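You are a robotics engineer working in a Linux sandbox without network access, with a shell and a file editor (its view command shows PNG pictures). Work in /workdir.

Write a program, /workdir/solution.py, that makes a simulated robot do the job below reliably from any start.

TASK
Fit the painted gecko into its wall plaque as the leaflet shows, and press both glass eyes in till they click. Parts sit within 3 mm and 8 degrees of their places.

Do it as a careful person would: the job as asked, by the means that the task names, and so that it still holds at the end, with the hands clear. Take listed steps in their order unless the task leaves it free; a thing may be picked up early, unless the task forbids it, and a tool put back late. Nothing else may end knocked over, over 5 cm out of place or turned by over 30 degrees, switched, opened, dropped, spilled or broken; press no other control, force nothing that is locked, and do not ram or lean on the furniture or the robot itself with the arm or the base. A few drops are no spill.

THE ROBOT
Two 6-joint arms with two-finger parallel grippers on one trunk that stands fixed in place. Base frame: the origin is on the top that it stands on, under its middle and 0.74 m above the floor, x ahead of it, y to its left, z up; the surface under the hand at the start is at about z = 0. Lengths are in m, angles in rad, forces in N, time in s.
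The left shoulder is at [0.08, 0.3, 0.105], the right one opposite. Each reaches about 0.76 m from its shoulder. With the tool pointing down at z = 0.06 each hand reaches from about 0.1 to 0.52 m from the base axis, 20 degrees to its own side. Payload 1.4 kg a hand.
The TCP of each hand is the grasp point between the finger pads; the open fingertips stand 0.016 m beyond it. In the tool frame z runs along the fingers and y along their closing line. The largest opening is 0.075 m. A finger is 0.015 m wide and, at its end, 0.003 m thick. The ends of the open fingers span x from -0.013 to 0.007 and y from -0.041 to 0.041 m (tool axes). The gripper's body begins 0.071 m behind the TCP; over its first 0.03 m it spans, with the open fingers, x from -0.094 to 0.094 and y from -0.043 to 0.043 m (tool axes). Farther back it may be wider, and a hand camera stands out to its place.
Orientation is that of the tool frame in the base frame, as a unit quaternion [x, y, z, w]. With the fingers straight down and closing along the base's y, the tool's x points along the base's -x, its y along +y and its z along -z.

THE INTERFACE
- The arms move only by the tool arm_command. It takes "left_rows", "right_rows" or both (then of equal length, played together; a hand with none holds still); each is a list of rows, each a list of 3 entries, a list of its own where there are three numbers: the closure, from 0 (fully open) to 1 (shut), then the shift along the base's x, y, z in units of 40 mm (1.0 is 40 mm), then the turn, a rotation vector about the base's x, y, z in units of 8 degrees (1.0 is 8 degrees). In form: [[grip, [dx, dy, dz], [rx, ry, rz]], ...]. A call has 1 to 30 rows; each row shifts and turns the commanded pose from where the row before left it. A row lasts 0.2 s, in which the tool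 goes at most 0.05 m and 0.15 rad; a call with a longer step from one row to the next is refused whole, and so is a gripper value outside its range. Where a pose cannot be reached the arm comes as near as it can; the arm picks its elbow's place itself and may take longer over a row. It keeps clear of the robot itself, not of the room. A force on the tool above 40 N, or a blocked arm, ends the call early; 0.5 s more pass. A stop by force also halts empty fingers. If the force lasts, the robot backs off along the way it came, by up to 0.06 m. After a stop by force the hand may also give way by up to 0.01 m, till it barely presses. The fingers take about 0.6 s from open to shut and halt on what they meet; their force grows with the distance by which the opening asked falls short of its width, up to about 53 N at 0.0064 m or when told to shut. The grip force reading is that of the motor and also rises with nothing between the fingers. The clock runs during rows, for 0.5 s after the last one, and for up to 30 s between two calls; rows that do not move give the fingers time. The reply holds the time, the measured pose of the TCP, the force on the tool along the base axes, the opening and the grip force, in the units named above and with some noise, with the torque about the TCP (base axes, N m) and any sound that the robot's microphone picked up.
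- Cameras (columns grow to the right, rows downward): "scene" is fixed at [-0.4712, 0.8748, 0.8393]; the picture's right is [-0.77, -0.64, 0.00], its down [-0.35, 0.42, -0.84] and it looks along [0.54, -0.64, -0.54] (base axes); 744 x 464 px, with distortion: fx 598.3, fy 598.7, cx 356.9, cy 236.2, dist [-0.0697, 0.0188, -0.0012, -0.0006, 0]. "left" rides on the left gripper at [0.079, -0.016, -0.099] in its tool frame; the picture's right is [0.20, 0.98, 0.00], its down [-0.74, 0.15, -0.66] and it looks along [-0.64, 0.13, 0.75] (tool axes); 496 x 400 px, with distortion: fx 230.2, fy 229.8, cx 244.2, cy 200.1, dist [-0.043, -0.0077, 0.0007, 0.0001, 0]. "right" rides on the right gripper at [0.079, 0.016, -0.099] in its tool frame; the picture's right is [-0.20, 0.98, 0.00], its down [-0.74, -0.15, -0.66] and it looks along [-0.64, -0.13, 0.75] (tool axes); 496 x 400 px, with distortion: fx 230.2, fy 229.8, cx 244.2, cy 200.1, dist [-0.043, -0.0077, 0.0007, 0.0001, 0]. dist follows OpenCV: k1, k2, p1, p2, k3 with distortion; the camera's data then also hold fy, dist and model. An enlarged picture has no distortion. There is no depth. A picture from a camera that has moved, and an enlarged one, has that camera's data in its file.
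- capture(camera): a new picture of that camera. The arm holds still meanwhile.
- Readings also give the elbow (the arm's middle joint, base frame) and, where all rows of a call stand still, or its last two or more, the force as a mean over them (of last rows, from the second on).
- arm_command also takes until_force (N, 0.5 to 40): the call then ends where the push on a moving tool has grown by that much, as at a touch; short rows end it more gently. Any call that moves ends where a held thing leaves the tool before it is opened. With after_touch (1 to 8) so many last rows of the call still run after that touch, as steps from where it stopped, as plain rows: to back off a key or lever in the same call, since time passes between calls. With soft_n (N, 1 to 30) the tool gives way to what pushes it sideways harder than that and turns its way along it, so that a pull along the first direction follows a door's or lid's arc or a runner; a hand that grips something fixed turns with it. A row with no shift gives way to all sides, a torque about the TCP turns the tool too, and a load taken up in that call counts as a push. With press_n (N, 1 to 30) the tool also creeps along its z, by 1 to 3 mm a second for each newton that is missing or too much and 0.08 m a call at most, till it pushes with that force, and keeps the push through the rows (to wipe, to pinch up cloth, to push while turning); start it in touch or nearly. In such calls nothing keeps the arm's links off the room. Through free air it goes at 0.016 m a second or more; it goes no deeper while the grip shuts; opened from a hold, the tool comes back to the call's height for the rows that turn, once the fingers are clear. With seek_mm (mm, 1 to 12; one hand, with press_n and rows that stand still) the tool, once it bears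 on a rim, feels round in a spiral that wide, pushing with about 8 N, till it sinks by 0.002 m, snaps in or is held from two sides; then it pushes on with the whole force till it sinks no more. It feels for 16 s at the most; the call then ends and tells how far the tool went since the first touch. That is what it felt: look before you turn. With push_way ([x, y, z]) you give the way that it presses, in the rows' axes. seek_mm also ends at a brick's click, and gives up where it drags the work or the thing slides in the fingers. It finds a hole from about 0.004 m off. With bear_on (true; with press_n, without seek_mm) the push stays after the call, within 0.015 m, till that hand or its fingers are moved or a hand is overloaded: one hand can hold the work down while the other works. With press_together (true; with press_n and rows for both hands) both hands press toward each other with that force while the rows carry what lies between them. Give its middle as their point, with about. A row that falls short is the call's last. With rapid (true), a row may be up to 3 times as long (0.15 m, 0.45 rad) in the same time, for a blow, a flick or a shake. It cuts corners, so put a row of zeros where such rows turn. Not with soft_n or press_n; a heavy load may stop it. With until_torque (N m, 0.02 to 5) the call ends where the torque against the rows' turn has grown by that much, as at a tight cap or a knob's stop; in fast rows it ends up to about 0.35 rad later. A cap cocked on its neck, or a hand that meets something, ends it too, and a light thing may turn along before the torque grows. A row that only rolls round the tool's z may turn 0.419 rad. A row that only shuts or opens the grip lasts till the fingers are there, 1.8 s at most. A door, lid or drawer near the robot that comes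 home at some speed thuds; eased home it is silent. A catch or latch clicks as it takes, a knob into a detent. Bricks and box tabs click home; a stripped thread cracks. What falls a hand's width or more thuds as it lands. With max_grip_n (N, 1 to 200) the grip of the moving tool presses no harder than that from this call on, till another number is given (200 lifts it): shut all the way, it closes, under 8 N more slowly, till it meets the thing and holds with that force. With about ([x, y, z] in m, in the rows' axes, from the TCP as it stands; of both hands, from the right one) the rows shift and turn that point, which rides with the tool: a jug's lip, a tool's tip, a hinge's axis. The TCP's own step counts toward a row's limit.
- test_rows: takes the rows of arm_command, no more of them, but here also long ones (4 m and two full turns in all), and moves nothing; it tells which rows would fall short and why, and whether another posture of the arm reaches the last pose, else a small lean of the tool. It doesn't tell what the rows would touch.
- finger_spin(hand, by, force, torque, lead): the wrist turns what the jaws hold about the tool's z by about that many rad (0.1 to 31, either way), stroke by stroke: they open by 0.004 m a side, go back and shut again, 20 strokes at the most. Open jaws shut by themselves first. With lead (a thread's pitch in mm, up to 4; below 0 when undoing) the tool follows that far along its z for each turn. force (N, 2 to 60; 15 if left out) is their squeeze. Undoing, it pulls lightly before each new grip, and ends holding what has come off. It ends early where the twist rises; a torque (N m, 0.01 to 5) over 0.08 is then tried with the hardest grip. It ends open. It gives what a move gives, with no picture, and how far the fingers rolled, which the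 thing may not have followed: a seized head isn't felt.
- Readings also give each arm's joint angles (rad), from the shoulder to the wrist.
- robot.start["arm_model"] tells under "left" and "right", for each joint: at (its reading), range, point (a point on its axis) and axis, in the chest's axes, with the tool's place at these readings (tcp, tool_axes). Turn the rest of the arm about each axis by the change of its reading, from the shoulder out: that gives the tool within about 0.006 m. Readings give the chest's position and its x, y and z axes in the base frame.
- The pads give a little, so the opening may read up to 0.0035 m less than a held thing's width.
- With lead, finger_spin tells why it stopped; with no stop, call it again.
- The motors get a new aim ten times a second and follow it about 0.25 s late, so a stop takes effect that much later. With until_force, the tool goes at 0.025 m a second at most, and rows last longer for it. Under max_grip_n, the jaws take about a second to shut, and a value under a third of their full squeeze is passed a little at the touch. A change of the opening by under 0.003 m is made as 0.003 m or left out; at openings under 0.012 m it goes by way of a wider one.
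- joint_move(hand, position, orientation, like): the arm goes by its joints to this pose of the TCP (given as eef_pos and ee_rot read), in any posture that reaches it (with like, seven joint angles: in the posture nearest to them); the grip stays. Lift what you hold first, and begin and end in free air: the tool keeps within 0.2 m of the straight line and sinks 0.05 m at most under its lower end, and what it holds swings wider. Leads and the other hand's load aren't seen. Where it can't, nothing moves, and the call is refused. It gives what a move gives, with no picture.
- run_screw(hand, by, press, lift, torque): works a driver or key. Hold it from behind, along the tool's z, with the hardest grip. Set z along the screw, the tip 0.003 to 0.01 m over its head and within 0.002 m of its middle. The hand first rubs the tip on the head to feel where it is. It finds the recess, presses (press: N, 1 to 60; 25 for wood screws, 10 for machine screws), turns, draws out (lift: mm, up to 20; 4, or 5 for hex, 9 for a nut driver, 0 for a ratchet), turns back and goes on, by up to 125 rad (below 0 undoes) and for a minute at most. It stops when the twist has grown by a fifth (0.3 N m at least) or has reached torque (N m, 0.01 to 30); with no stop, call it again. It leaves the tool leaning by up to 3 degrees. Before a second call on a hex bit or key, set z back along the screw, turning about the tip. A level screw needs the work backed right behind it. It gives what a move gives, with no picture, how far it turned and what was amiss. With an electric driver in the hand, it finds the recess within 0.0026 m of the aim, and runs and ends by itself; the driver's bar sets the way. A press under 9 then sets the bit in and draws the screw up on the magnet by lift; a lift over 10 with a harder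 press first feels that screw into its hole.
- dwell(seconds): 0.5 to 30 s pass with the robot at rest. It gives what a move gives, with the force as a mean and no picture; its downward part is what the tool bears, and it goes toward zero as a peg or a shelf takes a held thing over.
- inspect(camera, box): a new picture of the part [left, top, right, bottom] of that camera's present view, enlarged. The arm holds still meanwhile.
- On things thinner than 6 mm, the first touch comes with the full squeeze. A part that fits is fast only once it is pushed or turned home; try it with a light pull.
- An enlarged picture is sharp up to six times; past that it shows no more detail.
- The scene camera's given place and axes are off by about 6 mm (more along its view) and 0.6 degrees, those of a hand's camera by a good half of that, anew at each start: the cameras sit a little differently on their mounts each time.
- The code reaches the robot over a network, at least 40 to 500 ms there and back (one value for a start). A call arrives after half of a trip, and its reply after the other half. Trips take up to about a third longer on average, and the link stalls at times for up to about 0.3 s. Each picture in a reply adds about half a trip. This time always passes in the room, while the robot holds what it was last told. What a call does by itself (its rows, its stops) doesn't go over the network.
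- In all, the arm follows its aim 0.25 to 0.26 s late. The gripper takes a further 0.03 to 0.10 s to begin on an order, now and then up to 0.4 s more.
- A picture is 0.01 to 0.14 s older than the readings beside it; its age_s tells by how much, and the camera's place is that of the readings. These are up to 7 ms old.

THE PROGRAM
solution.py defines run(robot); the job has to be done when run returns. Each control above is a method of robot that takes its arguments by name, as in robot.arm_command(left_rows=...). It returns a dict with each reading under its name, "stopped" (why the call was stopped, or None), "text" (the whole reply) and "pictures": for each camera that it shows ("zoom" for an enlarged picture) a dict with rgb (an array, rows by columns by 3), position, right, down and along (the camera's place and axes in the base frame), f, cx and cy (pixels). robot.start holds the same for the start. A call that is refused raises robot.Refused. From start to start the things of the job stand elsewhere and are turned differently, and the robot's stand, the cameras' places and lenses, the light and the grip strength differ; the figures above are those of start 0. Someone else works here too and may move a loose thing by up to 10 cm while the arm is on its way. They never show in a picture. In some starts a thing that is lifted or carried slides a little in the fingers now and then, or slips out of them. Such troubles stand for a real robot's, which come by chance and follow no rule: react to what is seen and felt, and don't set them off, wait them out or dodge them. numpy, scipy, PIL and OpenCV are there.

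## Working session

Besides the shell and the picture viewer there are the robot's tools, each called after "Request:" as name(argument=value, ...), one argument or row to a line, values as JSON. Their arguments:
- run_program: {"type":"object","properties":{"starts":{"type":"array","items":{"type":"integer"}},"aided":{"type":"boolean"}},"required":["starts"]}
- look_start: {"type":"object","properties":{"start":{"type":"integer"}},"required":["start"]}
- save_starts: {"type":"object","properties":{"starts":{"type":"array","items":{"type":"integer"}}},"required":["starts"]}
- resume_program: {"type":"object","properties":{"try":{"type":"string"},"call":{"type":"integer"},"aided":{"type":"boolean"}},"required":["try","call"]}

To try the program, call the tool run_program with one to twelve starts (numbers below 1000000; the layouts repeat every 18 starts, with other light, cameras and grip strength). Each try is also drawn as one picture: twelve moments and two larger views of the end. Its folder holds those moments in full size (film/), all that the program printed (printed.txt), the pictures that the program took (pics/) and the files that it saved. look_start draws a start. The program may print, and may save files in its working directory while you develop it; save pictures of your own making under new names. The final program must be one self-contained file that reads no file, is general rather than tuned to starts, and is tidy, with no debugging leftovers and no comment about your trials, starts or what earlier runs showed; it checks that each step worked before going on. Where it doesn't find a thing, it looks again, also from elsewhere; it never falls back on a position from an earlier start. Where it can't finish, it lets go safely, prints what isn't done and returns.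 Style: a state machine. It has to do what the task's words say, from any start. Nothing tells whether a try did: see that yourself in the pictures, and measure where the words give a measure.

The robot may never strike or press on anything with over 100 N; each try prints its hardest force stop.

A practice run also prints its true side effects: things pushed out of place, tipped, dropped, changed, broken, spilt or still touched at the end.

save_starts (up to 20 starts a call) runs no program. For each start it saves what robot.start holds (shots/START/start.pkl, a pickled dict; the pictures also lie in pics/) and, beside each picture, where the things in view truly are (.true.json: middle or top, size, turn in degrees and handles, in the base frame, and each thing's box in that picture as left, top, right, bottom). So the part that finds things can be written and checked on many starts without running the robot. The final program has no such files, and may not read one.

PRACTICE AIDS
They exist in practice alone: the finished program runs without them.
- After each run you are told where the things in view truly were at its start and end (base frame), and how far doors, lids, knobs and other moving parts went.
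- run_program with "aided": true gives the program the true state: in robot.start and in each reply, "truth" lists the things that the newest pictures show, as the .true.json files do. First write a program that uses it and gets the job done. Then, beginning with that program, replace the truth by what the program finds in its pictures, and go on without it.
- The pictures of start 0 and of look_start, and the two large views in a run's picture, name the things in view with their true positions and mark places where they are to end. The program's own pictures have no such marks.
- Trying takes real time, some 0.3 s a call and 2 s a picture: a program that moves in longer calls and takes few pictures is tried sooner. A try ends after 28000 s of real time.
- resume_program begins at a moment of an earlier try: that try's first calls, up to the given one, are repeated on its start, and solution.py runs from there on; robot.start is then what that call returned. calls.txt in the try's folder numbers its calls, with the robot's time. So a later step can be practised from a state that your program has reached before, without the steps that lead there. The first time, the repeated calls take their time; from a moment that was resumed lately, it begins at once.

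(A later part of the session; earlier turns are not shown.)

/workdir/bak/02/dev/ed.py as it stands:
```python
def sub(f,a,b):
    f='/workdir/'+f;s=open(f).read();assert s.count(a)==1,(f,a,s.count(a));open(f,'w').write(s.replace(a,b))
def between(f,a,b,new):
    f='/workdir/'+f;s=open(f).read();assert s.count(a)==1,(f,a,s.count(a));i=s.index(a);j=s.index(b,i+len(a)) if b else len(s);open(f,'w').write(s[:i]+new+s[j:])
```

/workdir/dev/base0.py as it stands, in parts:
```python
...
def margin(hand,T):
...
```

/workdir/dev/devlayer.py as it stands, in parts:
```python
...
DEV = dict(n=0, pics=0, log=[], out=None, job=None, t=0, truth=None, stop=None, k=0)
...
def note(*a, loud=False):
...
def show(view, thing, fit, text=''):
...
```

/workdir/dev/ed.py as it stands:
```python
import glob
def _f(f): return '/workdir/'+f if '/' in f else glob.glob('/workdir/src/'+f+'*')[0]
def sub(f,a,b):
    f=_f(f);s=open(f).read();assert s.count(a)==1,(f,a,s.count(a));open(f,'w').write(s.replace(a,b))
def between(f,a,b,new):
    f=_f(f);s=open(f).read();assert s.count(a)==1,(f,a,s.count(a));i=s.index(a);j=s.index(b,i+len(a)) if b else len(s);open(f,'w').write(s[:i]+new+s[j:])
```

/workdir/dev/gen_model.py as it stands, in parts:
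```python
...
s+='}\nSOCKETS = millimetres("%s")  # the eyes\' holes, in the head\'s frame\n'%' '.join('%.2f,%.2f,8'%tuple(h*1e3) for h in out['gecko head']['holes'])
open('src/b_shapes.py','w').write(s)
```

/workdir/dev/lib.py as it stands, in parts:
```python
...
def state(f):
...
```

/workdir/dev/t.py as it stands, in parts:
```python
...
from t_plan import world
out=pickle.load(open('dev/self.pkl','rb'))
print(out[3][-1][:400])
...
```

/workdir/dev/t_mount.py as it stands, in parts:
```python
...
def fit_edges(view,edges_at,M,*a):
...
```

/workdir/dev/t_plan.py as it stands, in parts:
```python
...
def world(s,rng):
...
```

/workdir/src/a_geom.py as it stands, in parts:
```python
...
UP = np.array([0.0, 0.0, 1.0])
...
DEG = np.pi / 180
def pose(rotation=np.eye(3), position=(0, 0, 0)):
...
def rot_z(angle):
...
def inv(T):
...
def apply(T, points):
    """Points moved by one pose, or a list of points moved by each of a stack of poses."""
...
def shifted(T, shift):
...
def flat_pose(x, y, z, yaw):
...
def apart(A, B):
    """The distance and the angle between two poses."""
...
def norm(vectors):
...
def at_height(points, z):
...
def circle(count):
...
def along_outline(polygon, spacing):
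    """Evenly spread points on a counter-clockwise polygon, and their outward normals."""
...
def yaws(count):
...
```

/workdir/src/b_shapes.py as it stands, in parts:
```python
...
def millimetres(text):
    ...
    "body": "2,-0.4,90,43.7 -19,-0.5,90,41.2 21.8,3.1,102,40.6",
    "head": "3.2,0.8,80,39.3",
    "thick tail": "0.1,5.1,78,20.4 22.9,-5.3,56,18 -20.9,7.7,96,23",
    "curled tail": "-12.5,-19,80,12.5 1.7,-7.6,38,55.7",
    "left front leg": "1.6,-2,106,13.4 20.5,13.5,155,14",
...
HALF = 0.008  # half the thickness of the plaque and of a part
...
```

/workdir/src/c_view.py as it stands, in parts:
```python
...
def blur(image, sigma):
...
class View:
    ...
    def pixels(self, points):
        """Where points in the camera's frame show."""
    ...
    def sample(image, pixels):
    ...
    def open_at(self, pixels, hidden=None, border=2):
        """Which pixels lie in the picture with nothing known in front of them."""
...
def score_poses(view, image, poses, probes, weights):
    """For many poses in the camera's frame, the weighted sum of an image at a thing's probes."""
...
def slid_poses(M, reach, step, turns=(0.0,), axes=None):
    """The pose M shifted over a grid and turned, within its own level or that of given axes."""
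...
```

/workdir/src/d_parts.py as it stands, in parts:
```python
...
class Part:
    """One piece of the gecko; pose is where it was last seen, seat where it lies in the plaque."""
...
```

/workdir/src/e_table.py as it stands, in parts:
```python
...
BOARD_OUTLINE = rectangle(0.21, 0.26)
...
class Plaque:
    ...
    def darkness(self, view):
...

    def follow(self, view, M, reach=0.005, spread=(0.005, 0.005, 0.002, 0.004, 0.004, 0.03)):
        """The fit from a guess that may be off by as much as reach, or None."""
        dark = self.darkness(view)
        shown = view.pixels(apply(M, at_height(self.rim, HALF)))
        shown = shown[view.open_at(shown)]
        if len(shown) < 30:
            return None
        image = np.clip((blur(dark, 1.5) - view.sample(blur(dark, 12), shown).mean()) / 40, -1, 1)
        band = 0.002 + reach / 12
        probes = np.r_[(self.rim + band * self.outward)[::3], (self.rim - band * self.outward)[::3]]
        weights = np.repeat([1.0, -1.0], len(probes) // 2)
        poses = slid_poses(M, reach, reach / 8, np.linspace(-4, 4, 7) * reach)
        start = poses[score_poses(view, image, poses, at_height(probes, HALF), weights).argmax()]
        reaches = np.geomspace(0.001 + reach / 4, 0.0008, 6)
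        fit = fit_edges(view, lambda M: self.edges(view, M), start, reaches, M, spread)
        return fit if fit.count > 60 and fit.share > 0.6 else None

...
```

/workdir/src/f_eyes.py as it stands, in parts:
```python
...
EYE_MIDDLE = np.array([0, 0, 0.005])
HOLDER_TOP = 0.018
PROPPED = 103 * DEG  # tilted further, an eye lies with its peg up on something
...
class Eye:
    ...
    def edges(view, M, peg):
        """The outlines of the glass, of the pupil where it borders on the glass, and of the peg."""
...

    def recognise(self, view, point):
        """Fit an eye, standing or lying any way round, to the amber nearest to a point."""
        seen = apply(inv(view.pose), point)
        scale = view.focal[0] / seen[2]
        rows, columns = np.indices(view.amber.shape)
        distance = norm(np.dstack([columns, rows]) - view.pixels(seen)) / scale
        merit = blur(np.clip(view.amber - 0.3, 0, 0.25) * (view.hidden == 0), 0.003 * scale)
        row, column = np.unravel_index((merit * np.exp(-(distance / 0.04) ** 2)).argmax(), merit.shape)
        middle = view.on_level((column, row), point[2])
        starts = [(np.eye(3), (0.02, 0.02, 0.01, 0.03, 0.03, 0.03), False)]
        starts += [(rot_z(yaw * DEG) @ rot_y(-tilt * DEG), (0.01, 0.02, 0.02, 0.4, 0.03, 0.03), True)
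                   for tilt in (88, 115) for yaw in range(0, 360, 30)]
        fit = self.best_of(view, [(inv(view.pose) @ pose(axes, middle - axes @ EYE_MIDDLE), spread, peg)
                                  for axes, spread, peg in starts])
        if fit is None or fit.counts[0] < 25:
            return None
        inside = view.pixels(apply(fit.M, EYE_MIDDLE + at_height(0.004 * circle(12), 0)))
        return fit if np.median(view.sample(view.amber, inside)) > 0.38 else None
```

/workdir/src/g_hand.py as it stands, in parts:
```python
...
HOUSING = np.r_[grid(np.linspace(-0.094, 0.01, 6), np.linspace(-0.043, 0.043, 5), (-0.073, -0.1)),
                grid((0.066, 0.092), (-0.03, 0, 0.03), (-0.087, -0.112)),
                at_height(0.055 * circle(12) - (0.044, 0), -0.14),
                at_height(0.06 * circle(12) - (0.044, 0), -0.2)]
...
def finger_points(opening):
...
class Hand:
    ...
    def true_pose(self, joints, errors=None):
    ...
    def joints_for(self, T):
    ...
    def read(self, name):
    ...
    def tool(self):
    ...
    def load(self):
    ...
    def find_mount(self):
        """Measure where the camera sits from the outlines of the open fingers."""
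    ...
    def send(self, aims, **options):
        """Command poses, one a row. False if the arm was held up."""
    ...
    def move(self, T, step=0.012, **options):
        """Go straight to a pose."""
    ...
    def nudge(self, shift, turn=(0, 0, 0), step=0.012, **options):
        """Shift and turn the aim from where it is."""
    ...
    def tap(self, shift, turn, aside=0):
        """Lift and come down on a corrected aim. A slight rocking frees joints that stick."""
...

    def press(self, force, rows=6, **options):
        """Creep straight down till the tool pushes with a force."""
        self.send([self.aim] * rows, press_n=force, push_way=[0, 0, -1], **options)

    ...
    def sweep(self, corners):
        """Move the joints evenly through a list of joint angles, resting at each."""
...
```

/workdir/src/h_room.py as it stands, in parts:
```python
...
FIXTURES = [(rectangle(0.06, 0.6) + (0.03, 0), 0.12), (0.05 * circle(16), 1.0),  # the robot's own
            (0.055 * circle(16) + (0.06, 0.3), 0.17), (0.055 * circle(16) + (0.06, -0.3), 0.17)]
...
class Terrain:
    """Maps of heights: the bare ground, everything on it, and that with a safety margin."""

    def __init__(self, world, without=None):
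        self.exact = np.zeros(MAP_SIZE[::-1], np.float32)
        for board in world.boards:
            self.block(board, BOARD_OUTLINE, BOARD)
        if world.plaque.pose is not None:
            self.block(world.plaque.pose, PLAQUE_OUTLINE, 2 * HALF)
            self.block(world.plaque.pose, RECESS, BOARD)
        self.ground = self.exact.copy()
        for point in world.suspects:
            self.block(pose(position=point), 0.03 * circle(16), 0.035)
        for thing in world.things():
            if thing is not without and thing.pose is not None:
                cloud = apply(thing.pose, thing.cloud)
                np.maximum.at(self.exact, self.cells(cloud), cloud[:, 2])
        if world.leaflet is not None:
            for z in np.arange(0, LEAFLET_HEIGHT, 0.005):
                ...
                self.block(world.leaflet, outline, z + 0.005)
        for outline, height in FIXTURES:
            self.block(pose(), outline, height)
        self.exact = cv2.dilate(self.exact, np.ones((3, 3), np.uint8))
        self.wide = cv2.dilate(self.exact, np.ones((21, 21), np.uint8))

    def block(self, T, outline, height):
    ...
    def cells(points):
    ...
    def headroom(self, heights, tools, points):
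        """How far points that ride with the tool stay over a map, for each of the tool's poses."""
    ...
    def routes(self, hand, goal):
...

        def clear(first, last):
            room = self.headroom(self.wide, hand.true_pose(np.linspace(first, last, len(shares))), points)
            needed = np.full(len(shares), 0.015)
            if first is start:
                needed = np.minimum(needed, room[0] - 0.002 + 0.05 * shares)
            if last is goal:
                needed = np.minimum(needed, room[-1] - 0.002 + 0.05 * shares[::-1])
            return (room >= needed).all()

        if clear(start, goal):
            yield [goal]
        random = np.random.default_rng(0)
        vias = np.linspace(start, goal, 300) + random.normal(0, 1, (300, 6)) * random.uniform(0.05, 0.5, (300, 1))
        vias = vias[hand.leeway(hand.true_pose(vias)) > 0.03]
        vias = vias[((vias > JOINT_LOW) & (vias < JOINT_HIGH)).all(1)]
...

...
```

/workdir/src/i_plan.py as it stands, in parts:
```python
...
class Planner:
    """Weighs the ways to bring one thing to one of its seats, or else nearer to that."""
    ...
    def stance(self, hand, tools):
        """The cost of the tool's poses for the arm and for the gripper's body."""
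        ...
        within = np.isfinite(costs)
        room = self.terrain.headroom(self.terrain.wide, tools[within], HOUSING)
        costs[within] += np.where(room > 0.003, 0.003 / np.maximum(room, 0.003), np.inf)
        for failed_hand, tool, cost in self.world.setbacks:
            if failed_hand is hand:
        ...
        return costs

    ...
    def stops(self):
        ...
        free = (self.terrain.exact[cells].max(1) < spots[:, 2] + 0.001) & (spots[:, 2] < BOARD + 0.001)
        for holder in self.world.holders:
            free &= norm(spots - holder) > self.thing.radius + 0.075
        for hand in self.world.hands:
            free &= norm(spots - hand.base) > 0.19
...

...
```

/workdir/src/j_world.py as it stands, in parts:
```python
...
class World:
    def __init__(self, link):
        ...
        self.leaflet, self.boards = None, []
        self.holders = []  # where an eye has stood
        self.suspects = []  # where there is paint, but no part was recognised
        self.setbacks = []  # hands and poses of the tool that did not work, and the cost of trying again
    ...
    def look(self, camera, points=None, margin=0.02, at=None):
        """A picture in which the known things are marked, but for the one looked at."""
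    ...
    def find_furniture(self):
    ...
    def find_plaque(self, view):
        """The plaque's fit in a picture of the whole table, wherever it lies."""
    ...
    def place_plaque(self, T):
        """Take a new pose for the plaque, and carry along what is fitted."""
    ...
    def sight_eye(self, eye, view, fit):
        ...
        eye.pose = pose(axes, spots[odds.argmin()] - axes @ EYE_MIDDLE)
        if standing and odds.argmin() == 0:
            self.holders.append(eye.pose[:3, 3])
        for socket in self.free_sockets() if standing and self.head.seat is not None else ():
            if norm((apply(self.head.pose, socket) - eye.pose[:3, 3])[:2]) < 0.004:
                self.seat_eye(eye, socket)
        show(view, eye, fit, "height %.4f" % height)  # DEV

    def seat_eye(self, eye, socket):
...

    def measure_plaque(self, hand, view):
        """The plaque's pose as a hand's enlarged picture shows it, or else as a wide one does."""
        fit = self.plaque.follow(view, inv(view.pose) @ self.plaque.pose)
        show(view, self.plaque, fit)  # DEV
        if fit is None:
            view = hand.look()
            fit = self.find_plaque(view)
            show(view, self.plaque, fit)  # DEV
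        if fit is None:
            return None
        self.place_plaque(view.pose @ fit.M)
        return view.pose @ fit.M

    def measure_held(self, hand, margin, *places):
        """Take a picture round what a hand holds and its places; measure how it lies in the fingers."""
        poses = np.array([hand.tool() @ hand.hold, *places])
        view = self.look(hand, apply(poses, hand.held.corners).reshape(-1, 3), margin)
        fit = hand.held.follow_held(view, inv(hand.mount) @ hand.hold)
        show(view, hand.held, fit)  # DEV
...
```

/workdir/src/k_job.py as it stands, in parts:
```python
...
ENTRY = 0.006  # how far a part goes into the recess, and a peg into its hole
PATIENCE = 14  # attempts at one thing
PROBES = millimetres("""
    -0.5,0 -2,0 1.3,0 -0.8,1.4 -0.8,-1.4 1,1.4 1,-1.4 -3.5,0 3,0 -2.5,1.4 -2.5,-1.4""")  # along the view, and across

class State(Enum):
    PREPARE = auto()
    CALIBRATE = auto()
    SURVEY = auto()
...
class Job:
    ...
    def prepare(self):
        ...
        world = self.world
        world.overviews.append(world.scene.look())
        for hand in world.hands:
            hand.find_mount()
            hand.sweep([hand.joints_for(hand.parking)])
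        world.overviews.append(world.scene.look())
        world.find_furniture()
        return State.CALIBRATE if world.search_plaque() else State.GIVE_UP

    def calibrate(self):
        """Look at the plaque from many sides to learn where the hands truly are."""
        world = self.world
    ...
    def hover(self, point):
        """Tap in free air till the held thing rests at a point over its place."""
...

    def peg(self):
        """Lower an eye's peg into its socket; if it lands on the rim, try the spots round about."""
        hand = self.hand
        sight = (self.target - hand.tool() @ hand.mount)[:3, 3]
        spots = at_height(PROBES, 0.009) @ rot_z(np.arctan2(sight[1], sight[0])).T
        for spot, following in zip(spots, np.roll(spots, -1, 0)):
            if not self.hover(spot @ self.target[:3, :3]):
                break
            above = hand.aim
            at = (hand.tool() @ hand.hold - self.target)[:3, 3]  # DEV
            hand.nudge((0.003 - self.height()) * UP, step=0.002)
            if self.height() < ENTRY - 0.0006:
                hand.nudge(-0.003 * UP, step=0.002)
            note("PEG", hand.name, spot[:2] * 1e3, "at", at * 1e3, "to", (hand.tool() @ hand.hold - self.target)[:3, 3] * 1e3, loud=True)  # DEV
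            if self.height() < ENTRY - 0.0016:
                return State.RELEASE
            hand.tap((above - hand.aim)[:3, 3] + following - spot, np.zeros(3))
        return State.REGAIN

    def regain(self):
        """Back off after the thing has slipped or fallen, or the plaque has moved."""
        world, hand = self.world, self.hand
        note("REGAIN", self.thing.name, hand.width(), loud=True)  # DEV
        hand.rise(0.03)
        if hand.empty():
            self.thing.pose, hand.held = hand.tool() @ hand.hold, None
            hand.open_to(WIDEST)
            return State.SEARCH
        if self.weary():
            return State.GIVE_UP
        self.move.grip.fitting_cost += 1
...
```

```bash
cd /workdir; sed -i "s#dev/self.pkl#runs/009_start1/self.pkl#" dev/t.py; python3 dev/t.py
```

```text
left hand would fall short: row 13, 14, 15, 16, 17, 18, 19, 20, 21, 22, 23, 24, 25, 26, 27 (row 13: the arm would meet the robot's body; short by 0.004 m and 0.0 rad; no clear posture reaches the last pose from here)
('left', 'base', 0.0, 0.025, -24) -90:13/13 -60:14/13 -30:18/19 0:21/20 30:12/19 60:14/13 90:13/13
('left', 'base', 0.0, 0.025, 0) -120:15/14 -90:13/12 -60:12/12 -30:16/16 0:16/16 30:9/16 60:12/12 90:13/12 120:15/14
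('left', 'base', 0.0, 0.025, 24) -120:16/14 -90:12/11 -60:10/12 -30:12/13 0:11/12 30:8/13 60:9/12 90:13/11 120:15/14
('left', 'base', 0.0, 0.08, -24) -90:12/11 -60:13/13 -30:16/19 0:19/20 30:10/19 60:13/13 90:12/11
('left', 'base', 0.0, 0.08, 0) -120:14/13 -90:12/11 -60:12/12 -30:12/16 0:13/16 30:9/16 60:12/12 90:12/11 120:14/13
('left', 'base', 0.0, 0.08, 24) -120:15/14 -90:12/11 -60:10/9 -30:9/6 30:8/6 60:11/9 90:12/11 120:16/14
('left', 'pole', 0.0, 0.025, -24) -150:10/14 -120:11/13 -90:11/12 -60:11/17 -30:13/20 0:17/21 30:<12/20
('left', 'pole', 0.0, 0.025, 0) -180:13/17 -150:15/18 -120:12/16 -90:11/12 -60:10/15 -30:9/17 0:11/17 30:7/17 60:<21/21
('left', 'pole', 0.0, 0.025, 24) -180:17/24 -150:18/22 -120:13/18 0:<6/12 30:7/12 60:<16/16
('left', 'pole', 0.0, 0.08, -24) -150:8/14 -120:8/13 -90:8/12 -60:8/16 -30:<6/19 0:14/20 30:<12/19
('left', 'pole', 0.0, 0.08, 0) -180:10/17 -150:12/17 -120:9/14 -90:8/12 -60:7/11 -30:7/16 0:9/16 30:<6/16 60:<21/21
('left', 'pole', 0.0, 0.08, 24) -180:14/24 -150:16/22 -120:<20/20 30:<6/12 60:<16/16
('right', 'base', 0.9, 0.025, -24) -90:15/22 -60:14/24 -30:12/24 0:21/20 30:18/19 60:15/14 90:15/13
('right', 'base', 0.9, 0.025, 0) -120:15/14 -90:14/17 -60:12/18 -30:9/18 0:16/17 30:16/17 60:15/14 90:16/18 120:16/18
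('right', 'base', 0.9, 0.025, 24) -120:15/14 -90:13/11 -60:9/12 -30:9/13 0:11/12 30:13/13 60:14/16 90:16/23 120:21/26
('right', 'base', 0.9, 0.08, -24) -90:12/20 -60:13/22 -30:10/22 0:19/20 30:16/19 60:13/13 90:12/12
('right', 'base', 0.9, 0.08, 0) -120:14/13 -90:12/12 -60:12/12 -30:9/16 0:13/17 30:12/17 60:12/12 90:12/12 120:14/13
('right', 'base', 0.9, 0.08, 24) -120:15/14 -90:12/11 -60:11/9 -30:8/6 30:9/7 60:10/16 90:12/23 120:15/22
```

```bash
cd /workdir; cat > dev/t.py <<'E'
from lib import *
def probe(name,x,y,ang):
    P=Part(name).outline*1e3;pts,_=along_outline(P/1e3,.0002);pts=pts*1e3
    d=np.array([np.cos(ang*DEG),np.sin(ang*DEG)]);t=np.array([d[1],-d[0]]);u,v=(pts-(x,y))@t,(pts-(x,y))@d
    return u,v,d,t
cands={'head':[(0,0,a,40) for a in (-8,-4,0,56)],'curled tail':[(15.5,-6,172,12),(7,-19,125,12),(11,14,35,12)],'body':[(-42,0,80,30),(40,4,102,30),(-36,0,80,30)],
 'left front leg':[(-16,-6,a,22) for a in (50,60,106)],'thick tail':[(0,0,0,50)]}
for n,cs in cands.items():
    print(n,np.round(Part(n).outline[::3]*1e3).astype(int).tolist() if n in('head','curled tail') else '')
    for x,y,a,lim in cs:
        u,v,d,t=probe(n,x,y,a)
        for off in(-3,0,3):
            k=(abs(u-off)<6.8)&(abs(v)<lim);hi,lo=v[k].max(),v[k].min();A,B=u[k&(v>hi-.5)]-off,u[k&(v<lo+.5)]-off
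            c=np.array([x,y])+off*t+(hi+lo)/2*d
            print('   %.1f,%.1f,%d,%.1f'%(*c,a,hi-lo),' contacts %.1f..%.1f | %.1f..%.1f'%(A.min(),A.max(),B.min(),B.max()))
E
python3 dev/t.py
```

```text
head [[-28, 7], [-27, 0], [-11, -15], [9, -20], [23, -17], [19, -8], [20, 2], [27, 9], [27, 12], [-2, 21], [-25, 10]]
   -2.9,3.4,-8,50.8  contacts -6.7..-6.0 | -0.4..4.9
   -4.1,0.6,-8,49.3  contacts -6.8..6.6 | -3.4..1.9
   -3.4,-2.5,-8,51.4  contacts 6.3..6.8 | -6.4..-1.1
   -1.7,3.1,-4,53.3  contacts -6.7..-6.3 | -2.0..3.4
   -3.5,0.2,-4,50.1  contacts -6.8..-5.9 | -5.0..0.4
   -4.1,-2.7,-4,49.3  contacts 5.8..6.7 | -6.7..-2.6
   -0.3,3.0,0,56.0  contacts -6.7..-6.2 | -3.6..2.0
   -2.4,0.0,0,51.8  contacts -6.8..-6.4 | -6.6..-1.0
   -3.7,-3.0,0,49.2  contacts -6.7..-6.0 | -6.7..-4.0
   -0.9,4.1,56,42.5  contacts 4.6..6.7 | -4.0..4.1
   1.8,2.7,56,43.0  contacts 4.3..6.7 | -6.6..1.1
   4.3,1.0,56,43.1  contacts 1.5..6.7 | -6.6..-1.9
curled tail [[11, 28], [6, 21], [0, 18], [8, -8], [-16, -12], [-23, -15], [-21, -23], [4, -26], [20, -15], [23, 9]]
   12.2,-8.6,172,17.9  contacts -4.1..-3.7 | -4.8..6.7
   12.7,-5.6,172,17.6  contacts -6.8..-6.4 | -6.6..6.7
   14.7,-2.9,172,14.5  contacts -6.7..6.8 | -6.7..6.7
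   2.3,-17.6,125,16.2  contacts -5.0..-4.6 | -6.1..6.6
   5.2,-16.4,125,15.1  contacts -6.7..-6.2 | -6.8..6.6
   7.3,-14.2,125,16.3  contacts 6.1..6.5 | -6.8..6.6
   9.6,16.7,35,15.5  contacts -6.8..3.0 | -6.5..6.6
   11.2,14.1,35,15.5  contacts -6.8..3.0 | -6.8..6.8
   11.8,10.9,35,18.0  contacts -6.8..3.0 | 6.3..6.8
body 
   -44.5,3.0,80,33.9  contacts 4.9..6.6 | 4.7..6.7
   -41.6,2.5,80,35.5  contacts 5.0..6.7 | 4.8..6.8
   -38.6,2.0,80,37.0  contacts 4.9..6.6 | 4.7..6.7
   36.5,6.1,102,36.0  contacts -6.7..-3.9 | -6.8..-4.6
   39.4,6.8,102,34.8  contacts -6.7..-4.4 | -6.6..-4.5
   42.3,7.4,102,33.5  contacts -6.8..-4.4 | -6.7..-4.6
   -38.7,2.0,80,37.0  contacts 5.0..6.7 | 4.8..6.8
   -35.7,1.6,80,38.6  contacts 5.1..6.8 | 4.7..6.7
   -32.8,1.1,80,39.8  contacts 4.6..6.7 | 4.1..6.6
left front leg 
   -18.0,-3.7,50,30.2  contacts 6.5..6.8 | 1.4..5.2
   -14.3,-3.9,50,34.7  contacts 6.5..6.7 | -1.6..2.2
   -11.4,-5.2,50,36.5  contacts 4.7..4.9 | -4.6..-0.8
   -19.2,-5.5,60,26.9  contacts -6.6..6.8 | -0.4..3.1
   -15.9,-5.9,60,29.5  contacts 6.3..6.7 | -3.4..0.1
   -12.5,-6.0,60,32.7  contacts 6.3..6.7 | -6.4..-2.9
   -18.7,-7.6,106,32.7  contacts 1.8..5.1 | 1.3..5.2
   -15.8,-6.8,106,32.7  contacts -1.2..2.1 | -1.7..2.2
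   -12.9,-6.0,106,32.7  contacts -4.2..-0.9 | -4.7..-0.8
thick tail 
   -0.4,3.0,0,70.5  contacts 6.3..6.7 | -6.7..6.6
   1.1,0.0,0,73.9  contacts 6.1..6.7 | 3.1..5.6
   1.7,-3.0,0,75.2  contacts 5.3..6.8 | 0.1..2.6
```

```bash
cd /workdir; cat > dev/e1.py <<'E'
from ed import *
sub('b_shapes','"3.2,0.8,80,39.3"','"3.2,0.8,80,39.3 -4.1,0.6,172,49.3"')
sub('b_shapes','"-12.5,-19,80,12.5 1.7,-7.6,38,55.7"','"-12.5,-19,80,12.5 14.7,-2.9,172,15 9.6,16.7,35,15.5 5.2,-16.4,125,15.5"')
sub('h_room','''    """Maps of heights: the bare ground, everything on it, and that with a safety margin."""''',
'''    """Maps of heights: the ground, and what is on it, exactly and with a safety margin."""''')
sub('h_room','''        for outline, height in FIXTURES:
            self.block(pose(), outline, height)
        self.exact = cv2.dilate(self.exact, np.ones((3, 3), np.uint8))
        self.wide = cv2.dilate(self.exact, np.ones((21, 21), np.uint8))
''','''        self.loose = cv2.dilate(self.exact, np.ones((23, 23), np.uint8))  # all but the robot's own body
        for outline, height in FIXTURES:
            self.block(pose(), outline, height)
        self.wide = cv2.dilate(self.exact, np.ones((23, 23), np.uint8))
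        self.exact = cv2.dilate(self.exact, np.ones((3, 3), np.uint8))
''')
between('h_room','''        def clear(first, last):''','''        if clear(start, goal)''','''        def clear(first, last):
            tools = hand.true_pose(np.linspace(first, last, len(shares)))
            for heights in (self.loose, self.wide):
                room = self.headroom(heights, tools, points)
                needed = np.full(len(shares), 0.015)
                if first is start:
                    needed = np.minimum(needed, room[0] - 0.002 + 0.05 * shares)
                if last is goal:
                    needed = np.minimum(needed, room[-1] - 0.002 + 0.05 * shares[::-1])
                if (room < needed).any():
                    return False
            return True

''')
sub('i_plan','''        room = self.terrain.headroom(self.terrain.wide, tools[within], HOUSING)
        costs[within] += np.where(room > 0.003, 0.003 / np.maximum(room, 0.003), np.inf)
''','''        room = self.terrain.headroom(self.terrain.loose, tools[within], HOUSING)
        costs[within] += np.where(room > 0.003, 0.003 / np.maximum(room, 0.003), np.inf)
        cramped = apply(tools[within], HOUSING)
        cramped = cramped[..., 2] < self.terrain.wide[self.terrain.cells(cramped)] + 0.003
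        costs[within] += 3 * cramped.any(-1) + 0.5 * cramped.sum(-1)
''')
E
python3 dev/e1.py; cat > dev/t_cover.py <<'E'
from lib import *
from t_plan import world
rng=np.random.default_rng(0)
w=world(4,rng);keep=w.parts
names=sys.argv[1:] or ['body','head','thick tail','curled tail','left front leg']
for p in w.parts: p.pose=None
w.eyes=[]
ims=[]
for p in w.parts:
    if p.name not in names: continue
    p.pose=flat_pose(.3,.3,HALF,0);pl=Planner(w,p,(w.plaque.pose@p.place)[None])
    xs=np.arange(.10,.66,.02);ys=np.arange(0,.66,.02)
    print(p.name)
    for x in xs[::-1][::2]:
        row=''
        for y in ys[::-1]:
            z=pl.terrain.ground[pl.terrain.cells(np.array([x,y]))]
            Ts=pose(position=(x,y,z+HALF))@yaws(18)
            c=np.min([pl.stance(h,Ts@g.tool) for h in w.hands for g in pl.grips],0)
            a,b=(~np.isfinite(c)).sum(),(c>3).sum()
            row+='#' if a==18 else str(min(9,(a+1)//2)) if a else '~' if b else '.'
        print('  %.2f %s'%(x,row))
    p.pose=None
E
python3 dev/t_cover.py > /tmp/c.txt; python3 - <<'E'
L=open('/tmp/c.txt').read().split('\n');n=15
for i in range(n): print(' '.join(L[k*n+i].ljust(36) for k in range(5)))
E
```

```text
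body                                   0.10 ............~~~~~~~~~~~~~~~~~~~~~   0.14 .............~~~~~~~~~...........   0.18 .................................   0.22 .................................
  0.66 ########9777766677############### head                                   0.10 ............~~~~~~~~~~~.......~~~   0.14 .............~~~~~~~~............   0.18 .................................
  0.62 ###9766654444444559##############   0.66 ############986667############### thick tail                             0.10 ............~~~~~~~~~~~~~~~~~~~~~   0.14 ..............~~~~~~~............
  0.58 776554322211222223669############   0.62 #####9643111.1.114###############   0.66 ########87776666679############## curled tail                            0.10 ............~~~~~~~~~~~~.........
  0.54 543232211111......111123344445555   0.58 #95321............5##############   0.62 ###8766544433333348##############   0.66 ##########876533269############## left front leg                      
  0.50 31111............................   0.54 31..................2444556677788   0.58 776533221111.11112468############   0.62 ####9731.........36##############   0.66 ########98888766689##############
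  0.46 1111.............................   0.50 .................................   0.54 4422................1233444444455   0.58 #63...............19#############   0.62 ###9886554332222458##############
  0.42 .................................   0.46 .................................   0.50 111..............................   0.54 .......................1111233334   0.58 88653222........12689############
  0.38 .................................   0.42 .................................   0.46 .................................   0.50 .................................   0.54 53211..............12555666666666
  0.34 .................................   0.38 .................................   0.42 .................................   0.46 .................................   0.50 .................................
  0.30 .................................   0.34 .................................   0.38 .................................   0.42 .................................   0.46 .................................
  0.26 .................................   0.30 .................................   0.34 .................................   0.38 .................................   0.42 .................................
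  0.22 .................................   0.26 .................................   0.30 .................................   0.34 .................................   0.38 .................................
  0.18 .................................   0.22 .................................   0.26 .................................   0.30 .................................   0.34 .................................
  0.14 ..............~~~~~~~~...........   0.18 .................................   0.22 .................................   0.26 .................................   0.30 .................................
```

```bash
cd /workdir; R=runs/016_start4/dbg; awk '$1>=440 && $1<=468' runs/016_start4/log.txt | cut -c1-170 | grep -v "go \|calibrate"; python3 dev/mont.py v/a.png 3 520 $R/145*jpg $R/147*jpg $R/148*jpg $R/149*jpg $R/151*jpg $R/153*jpg
```

```text
440 t630   saw 144 right hind leg [1.00 0.98]  [0.4269 -0.0224 0.0194] yaw -92.1 tilt 0.2 [72 54]
440 t630   saw 144 plaque [1.00 1.00]  [0.3780 -0.0099 0.0090] yaw -92.2 tilt 0.7 [4 1 151]
440 t630 SEAT right hind leg [0.31 0.68 -0.28 -0.54 -0.15 0.07]
440 t630 == CHOOSE right hind leg
440 t630 == APPROACH eye
440 t630 plan eye left stop(0.32,0.22) c4.9 lean-12 w12 gap2
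443 t634   saw 145 eye [1.00 1.00] height 0.0066 [0.4572 0.1566 0.0090] yaw -29.4 tilt 89.5 [52 16 0]
443 t634 plan eye left final c3.8 lean-43 w12 gap2
446 t637   saw 146 eye [0.99 1.00] height 0.0071 [0.4579 0.1563 0.0067] yaw -32.3 tilt 86.7 [68 28 0]
446 t637 plan eye left final c3.7 lean-43 w12 gap2
446 t637 == GRASP eye
448 t640   saw 147 eye [1.00 1.00] height 0.0072 [0.4582 0.1538 0.0050] yaw -36.4 tilt 82.6 [66 28 0]
448 t640 correction [0.85 -2.26 -0.79 -0.08 0.00 -0.09]
452 t648 ground [0.76 -0.52 1.01] [-1.40 0.60 4.10]
452 t648 at pick [0.76 -0.52 -1.00] [0.01 -0.01 1.36 0.09 -0.16 0.00]
453 t649 width 0.0108 0.0120
455 t651   saw 148 eye [0.93 1.00]  [0.4548 0.1548 0.0420] yaw -33.9 tilt 87.4 [27 27 0]
455 t651 hold change [-1.03 0.07 0.19 -0.16 0.13 0.00]
455 t651 == CARRY eye
455 t651 onward left final c0.3 lean0 w12 gap0
457 t658 == ALIGN eye
458 t658   saw 149 eye [1.00 1.00]  [0.3801 0.1002 0.0689] yaw 77.4 tilt 0.7 [26 25 0]
458 t658 hold change [-0.01 0.03 0.04 0.13 0.03 -0.00]
458 t658   saw 149 plaque [0.89 1.00]  [0.3768 -0.0104 0.0087] yaw -91.6 tilt 0.6 [9 17 53]
458 t658 offset [-0.55 -2.45 43.27 0.01 -1.26 -1.03] F [-1.40 -0.70 -0.60] lag [0.28 0.93 -2.96]
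460 t661   saw 150 eye [1.00 1.00]  [0.3795 0.1011 0.0466] yaw 78.5 tilt 0.7 [26 24 0]
460 t661 hold change [-0.01 0.01 0.03 0.10 0.04 -0.00]
460 t661   saw 150 plaque [1.00 1.00]  [0.3774 -0.0105 0.0085] yaw -91.5 tilt 0.5 [10 10 37]
460 t661 offset [0.33 -0.96 20.94 -0.07 0.22 0.09] F [3.10 -0.80 -0.60] lag [-1.65 1.11 -4.69]
461 t663 == PEG eye
462 t663   saw 151 eye [0.92 1.00]  [0.3776 0.1015 0.0352] yaw 78.6 tilt 0.9 [25 24 0]
462 t663 hold change [0.01 -0.02 0.03 -0.05 0.03 -0.00]
462 t663   saw 151 plaque [1.00 0.94]  [0.3767 -0.0103 0.0092] yaw -91.6 tilt 0.7 [8 18 31]
462 t663 offset [0.37 0.29 9.38 0.11 0.13 0.26] F [-0.10 0.00 1.30] lag [-0.77 0.44 -4.69]
463 t666 PEG left [0.35 0.36] at [-0.18 0.54 9.37] to [1.38 -0.24 5.88]
465 t668   saw 152 eye [0.96 1.00]  [0.3786 0.1015 0.0359] yaw 78.6 tilt 0.9 [25 25 0]
465 t668 hold change [-0.01 0.02 0.03 -0.04 0.04 -0.00]
465 t668   saw 152 plaque [1.00 0.95]  [0.3766 -0.0104 0.0089] yaw -91.7 tilt 0.8 [7 19 31]
465 t668 offset [0.61 -0.41 10.30 0.07 0.10 0.32] F [0.5000 -0.3000 0.5000] lag [-0.72 1.51 -5.49]
467 t670   saw 153 eye [0.88 1.00]  [0.3801 0.1022 0.0340] yaw 78.4 tilt 0.9 [26 23 0]
467 t670 hold change [0.01 -0.01 0.03 0.02 0.02 -0.00]
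467 t670   saw 153 plaque [1.00 0.94]  [0.3767 -0.0103 0.0086] yaw -91.7 tilt 1.0 [6 16 29]
467 t670 offset [1.49 -1.58 8.82 -0.36 0.03 0.16] F [0.20 -0.30 1.40] lag [-1.52 1.42 -4.61]
468 t673 PEG left [1.40 1.43] at [1.95 1.25 8.78] to [2.04 1.32 7.57]
```

View /workdir/v/a.png

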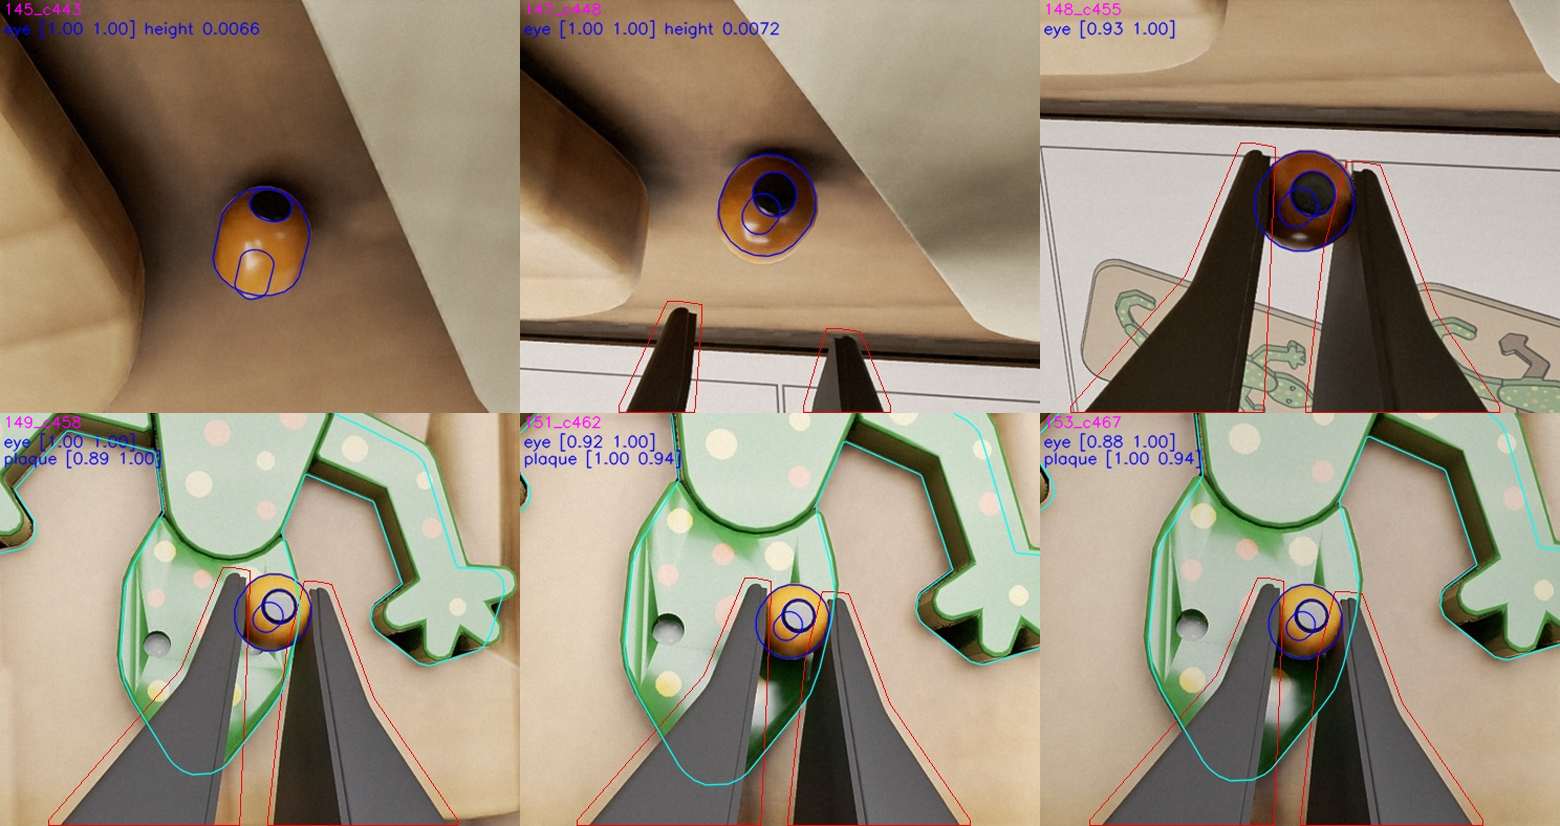

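```bash
cd /workdir; cat > dev/t.py <<'E'
from lib import *
L=pickle.load(open('runs/016_start4/log.pkl','rb'))
for e in L:
    if e['name']=='arm_command' and (460<=e['n']<=492 or 672<=e['n']<=677): r=e['reply'];print(e['n'],len(e['kw']['left_rows']),np.array(r['left_eef_pos'])*1e3,r['left_force'],r['left_ft_torque'])
j=state('runs/016_start4/state/0461_PEG.pkl');h=j.hand;T=h.tool();w=j.world
print(T[:3,:3],T[:3,3]);P=apply(T,HOUSING);print(P[np.argsort(P[:,2])[:6]]);print(w.holders[-1:],[b[:3,3] for b in w.boards])
P=apply(T,finger_points(.0108));print(P[np.argsort(P[:,2])[:3]],(T@h.hold)[:3,3])
E
python3 dev/t.py
```

```text
461 5 [375.1 122.9  42.6] [-0.1, 0.0, 1.3] [0.05, 0.05, 0.02]
463 5 [376.7 122.2  39. ] [-0.7, 0.1, 1.7] [0.07, -0.03, 0.01]
464 5 [376.1 122.9  43.4] [0.5, -0.3, 0.5] [0.03, 0.06, 0.0]
466 5 [377.6 123.6  41.5] [0.2, -0.3, 1.4] [0.02, 0.06, 0.0]
468 4 [377.7 123.7  40.2] [-0.3, -0.2, 2.1] [0.05, 0.06, -0.04]
469 5 [375.  122.   41.7] [1.0, 0.1, 0.6] [0.06, 0.05, 0.01]
471 5 [374.7 121.1  43. ] [0.7, -0.1, 0.8] [0.06, 0.03, 0.03]
473 5 [375.4 120.4  39.5] [0.0, -0.8, 2.2] [0.05, 0.04, 0.01]
474 5 [377.5 121.4  42.7] [-0.3, -0.7, 0.3] [0.05, 0.01, 0.01]
476 5 [377.9 121.9  41.7] [-0.3, -0.6, 1.8] [0.06, 0.07, -0.02]
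478 5 [376.2 121.9  41.7] [-4.2, -0.3, 0.9] [0.05, 0.01, 0.04]
480 5 [376.6 122.1  40.9] [-0.3, -0.5, -0.1] [0.09, 0.07, 0.03]
482 5 [376.9 121.6  41.4] [1.3, -0.4, 0.5] [0.03, 0.03, 0.04]
483 4 [377.8 121.2  39.9] [-0.4, 0.3, 2.2] [0.05, 0.0, 0.04]
484 5 [375.  123.5  41.4] [2.6, -0.2, 0.2] [0.02, 0.03, 0.01]
486 4 [375.9 122.9  39.1] [0.4, 0.1, 1.1] [0.04, 0.07, -0.04]
487 5 [375.9 120.7  41.7] [1.8, -0.1, -0.9] [0.04, 0.05, -0.03]
489 4 [376.5 119.2  39.6] [0.1, 0.6, 2.9] [0.09, 0.05, -0.01]
490 5 [374.  122.3  42.4] [-0.2, -0.5, 1.2] [0.03, 0.07, 0.01]
492 5 [374.8 121.9  38.9] [-0.5, -0.1, 2.9] [0.02, 0.06, 0.04]
672 5 [366.4 120.   39. ] [0.9, -2.5, 1.9] [0.06, 0.02, 0.03]
674 4 [366.6 119.7  33.8] [-0.6, -0.8, 0.8] [0.01, 0.0, 0.0]
675 3 [366.8 119.7  33.6] [-3.0, 1.4, 4.5] [-0.02, 0.06, -0.01]
676 2 [368.5 119.2  33.8] [-0.7, 0.2, 2.5] [0.09, 0.06, -0.02]
677 4 [358.7 118.4  34.4] [1.5, -1.4, -0.8] [0.0, -0.01, -0.05]
[[-0.137 -0.98  -0.142]
 [-0.688  0.198 -0.699]
 [ 0.713  0.002 -0.701]] [0.38  0.113 0.046]
[[0.445 0.22  0.031]
 [0.424 0.224 0.031]
 [0.403 0.228 0.031]
 [0.382 0.232 0.031]
 [0.361 0.237 0.031]
 [0.443 0.205 0.045]]
[array([0.474, 0.261, 0.018])] [array([0.378, 0.283, 0.   ]), array([ 0.357, -0.308,  0.   ])]
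[[0.387 0.105 0.031]
 [0.384 0.106 0.031]
 [0.373 0.108 0.031]] [0.378 0.102 0.035]
```

```bash
cd /workdir; cat > dev/e1.py <<'E'
from ed import *
# plaque tracking
between('e_table','''    def follow(self, view, M, reach=0.005''','''    def recognise''','''    def track(self, view, M):
        """The fit from a guess that a picture from nearly the same place has given, or None."""
        spread = (0.0007, 0.0007, 0.0005, 0.003, 0.003, 0.003)
        fit = fit_edges(view, lambda M: self.edges(view, M), M, (0.002, 0.0015, 0.001, 0.0008), M, spread)
        return fit if fit.count > 20 and fit.share > 0.8 else None

    def follow(self, view, M, reach=0.005, spread=(0.005, 0.005, 0.002, 0.004, 0.004, 0.03)):
        """The fit from a guess that may be off by as much as reach, or None."""
        dark = self.darkness(view)
        shown = view.pixels(apply(M, at_height(self.rim, HALF)))
        shown = shown[view.open_at(shown)]
        if len(shown) < 30:
            return None
        image = np.clip((blur(dark, 1.5) - view.sample(blur(dark, 12), shown).mean()) / 40, -1, 1)
        band = 0.002 + reach / 12
        probes = np.r_[(self.rim + band * self.outward)[::3], (self.rim - band * self.outward)[::3]]
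        weights = np.repeat([1.0, -1.0], len(probes) // 2)
        poses = slid_poses(M, reach, reach / 8, np.linspace(-4, 4, 7) * reach)
        best = poses[score_poses(view, image, poses, at_height(probes, HALF), weights).argmax()]
        reaches = np.geomspace(0.001 + reach / 4, 0.0008, 6)
        fits = [fit_edges(view, lambda M: self.edges(view, M), start, reaches, M, spread) for start in (best, M)]
        return max((fit for fit in fits if fit.count > 60 and fit.share > 0.6),
                   key=lambda fit: fit.share, default=None)

''')
between('j_world','''    def measure_plaque(self, hand, view):''','''    def measure_held''','''    def measure_plaque(self, hand, view):
        """The plaque's pose as a hand's enlarged picture shows it, or else as a wide one does."""
        fit = None
        if self.bearing and np.less(apart(self.bearing[0], hand.tool()), (0.06, 0.15)).all():
            fit = self.plaque.track(view, inv(view.pose) @ self.bearing[1])
        fit = fit or self.plaque.follow(view, inv(view.pose) @ self.plaque.pose)
        show(view, self.plaque, fit)  # DEV
        if fit is None:
            view = hand.look()
            fit = self.find_plaque(view)
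            show(view, self.plaque, fit)  # DEV
        if fit is None:
            return None
        self.bearing = hand.tool(), view.pose @ fit.M
        self.place_plaque(view.pose @ fit.M)
        return view.pose @ fit.M

''')
sub('j_world','''        self.holders = []  # where an eye has stood
''','''        self.holders = []  # the places on a board where eyes can stand
        self.bearing = None  # the tool's pose and the plaque's at the last close look at the plaque
''')
sub('j_world','''        if standing and odds.argmin() == 0:
            self.holders.append(eye.pose[:3, 3])
''','''        if standing and odds.argmin() == 0:
            self.holders = [eye.pose[:3, 3]]
            for board in self.boards:  # the holders are a pair, one on each side of a board's middle
                spot = apply(inv(board), eye.pose[:3, 3])
                if (abs(spot[:2]) < BOARD_OUTLINE.max(0)).all():
                    self.holders.append(apply(board, spot * (-1, 1, 1)))
''')
sub('h_room','''        self.ground = self.exact.copy()
''','''        self.ground = self.exact.copy()
        for point in world.holders:
            self.block(pose(position=point), HOLDER_RADIUS * circle(16), HOLDER_TOP)
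''')
sub('f_eyes','HOLDER_TOP = 0.018','HOLDER_RADIUS, HOLDER_TOP = 0.012, 0.018')
sub('i_plan','''        for holder in self.world.holders:
            free &= norm(spots - holder) > self.thing.radius + 0.075
''','')
sub('g_hand','''    def press(self, force''','''    def wiggle(self, radius):
        """Take the aim once round a level circle and back to where it is."""
        return self.send([shifted(self.aim, spot) for spot in at_height(radius * circle(6), 0)] + [self.aim] * 2)

    def press(self, force''')
between('k_job','''    def peg(self):''','''    def regain''','''    def peg(self):
        """Feel for the head's top beside a socket, then try spots till the eye's peg sinks in deeper."""
        hand, axes = self.hand, self.target[:3, :3]
        sight = (self.target - hand.tool() @ hand.mount)[:3, 3]
        spots = at_height(PROBES, 0) @ rot_z(np.arctan2(sight[1], sight[0])).T
        beside = -0.006 * self.world.head.pose[:3, 0]
        hand.nudge(beside + 0.002 * UP)
        above = hand.aim
        hand.nudge((ENTRY - 0.004 - self.height()) * UP, step=0.002)
        rim = self.height()
        note("RIM", rim * 1e3, (hand.tool() @ hand.hold - self.target)[:3, 3] * 1e3, hand.read("force"), loud=True)  # DEV
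        for last, spot in itertools.pairwise([beside + (ENTRY + 0.0025 - rim) * UP, *spots]):
            hand.tap((above - hand.aim)[:3, 3] + spot - last, np.zeros(3))
            if not self.hover((spot + (rim + 0.003) * UP) @ axes):
                break
            above = hand.aim
            at = (hand.tool() @ hand.hold - self.target)[:3, 3]  # DEV
            hand.nudge((rim - 0.0045 - self.height()) * UP, step=0.002)
            for radius in (0.0015, 0.003):
                note("  landed", (hand.tool() @ hand.hold - self.target)[:3, 3] * 1e3, hand.read("force"))  # DEV
                if self.height() > rim - 0.0025:
                    hand.wiggle(radius)
            note("PEG", hand.name, spot[:2] * 1e3, "at", at * 1e3, "to", (hand.tool() @ hand.hold - self.target)[:3, 3] * 1e3, loud=True)  # DEV
            if self.height() < rim - 0.0017:
                return State.RELEASE
        else:
            self.move.grip.fitting_cost += 3
        return State.REGAIN

''')
between('k_job','PROBES = ','''

class State''','''PROBES = millimetres("0,0 -1.8,0 1.8,0 0,1.8 0,-1.8 -3.5,0 3.5,0")  # along the view, and across
''')
between('k_job','''        for hand in world.hands:
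            hand.find_mount()''','''        world.overviews.append(world.scene.look())
        world.find_furniture()
        return State.CAL''','''        for hand in world.hands:
            for _ in range(6):
                if hand.find_mount():
                    break
                hand.nudge((-0.03, 0, 0))
            else:
                return State.GIVE_UP
            hand.sweep([hand.joints_for(hand.parking)])
''')
E
python3 dev/e1.py; grep -n "SOCKETS" src/b_shapes.py; sed -n '/def sight_eye/,/def seat_eye/p' src/j_world.py | head -5
```

```text
118:SOCKETS = millimetres("0.42,11.95,8 0.24,-8.98,8")  # the eyes' holes, in the head's frame
    def sight_eye(self, eye, view, fit):
        """A picture tells the way to an eye better than its distance: use its height and other views."""
        T = view.pose @ fit.M
        middle = apply(T, EYE_MIDDLE)
        ray = middle - view.pose[:3, 3]
```

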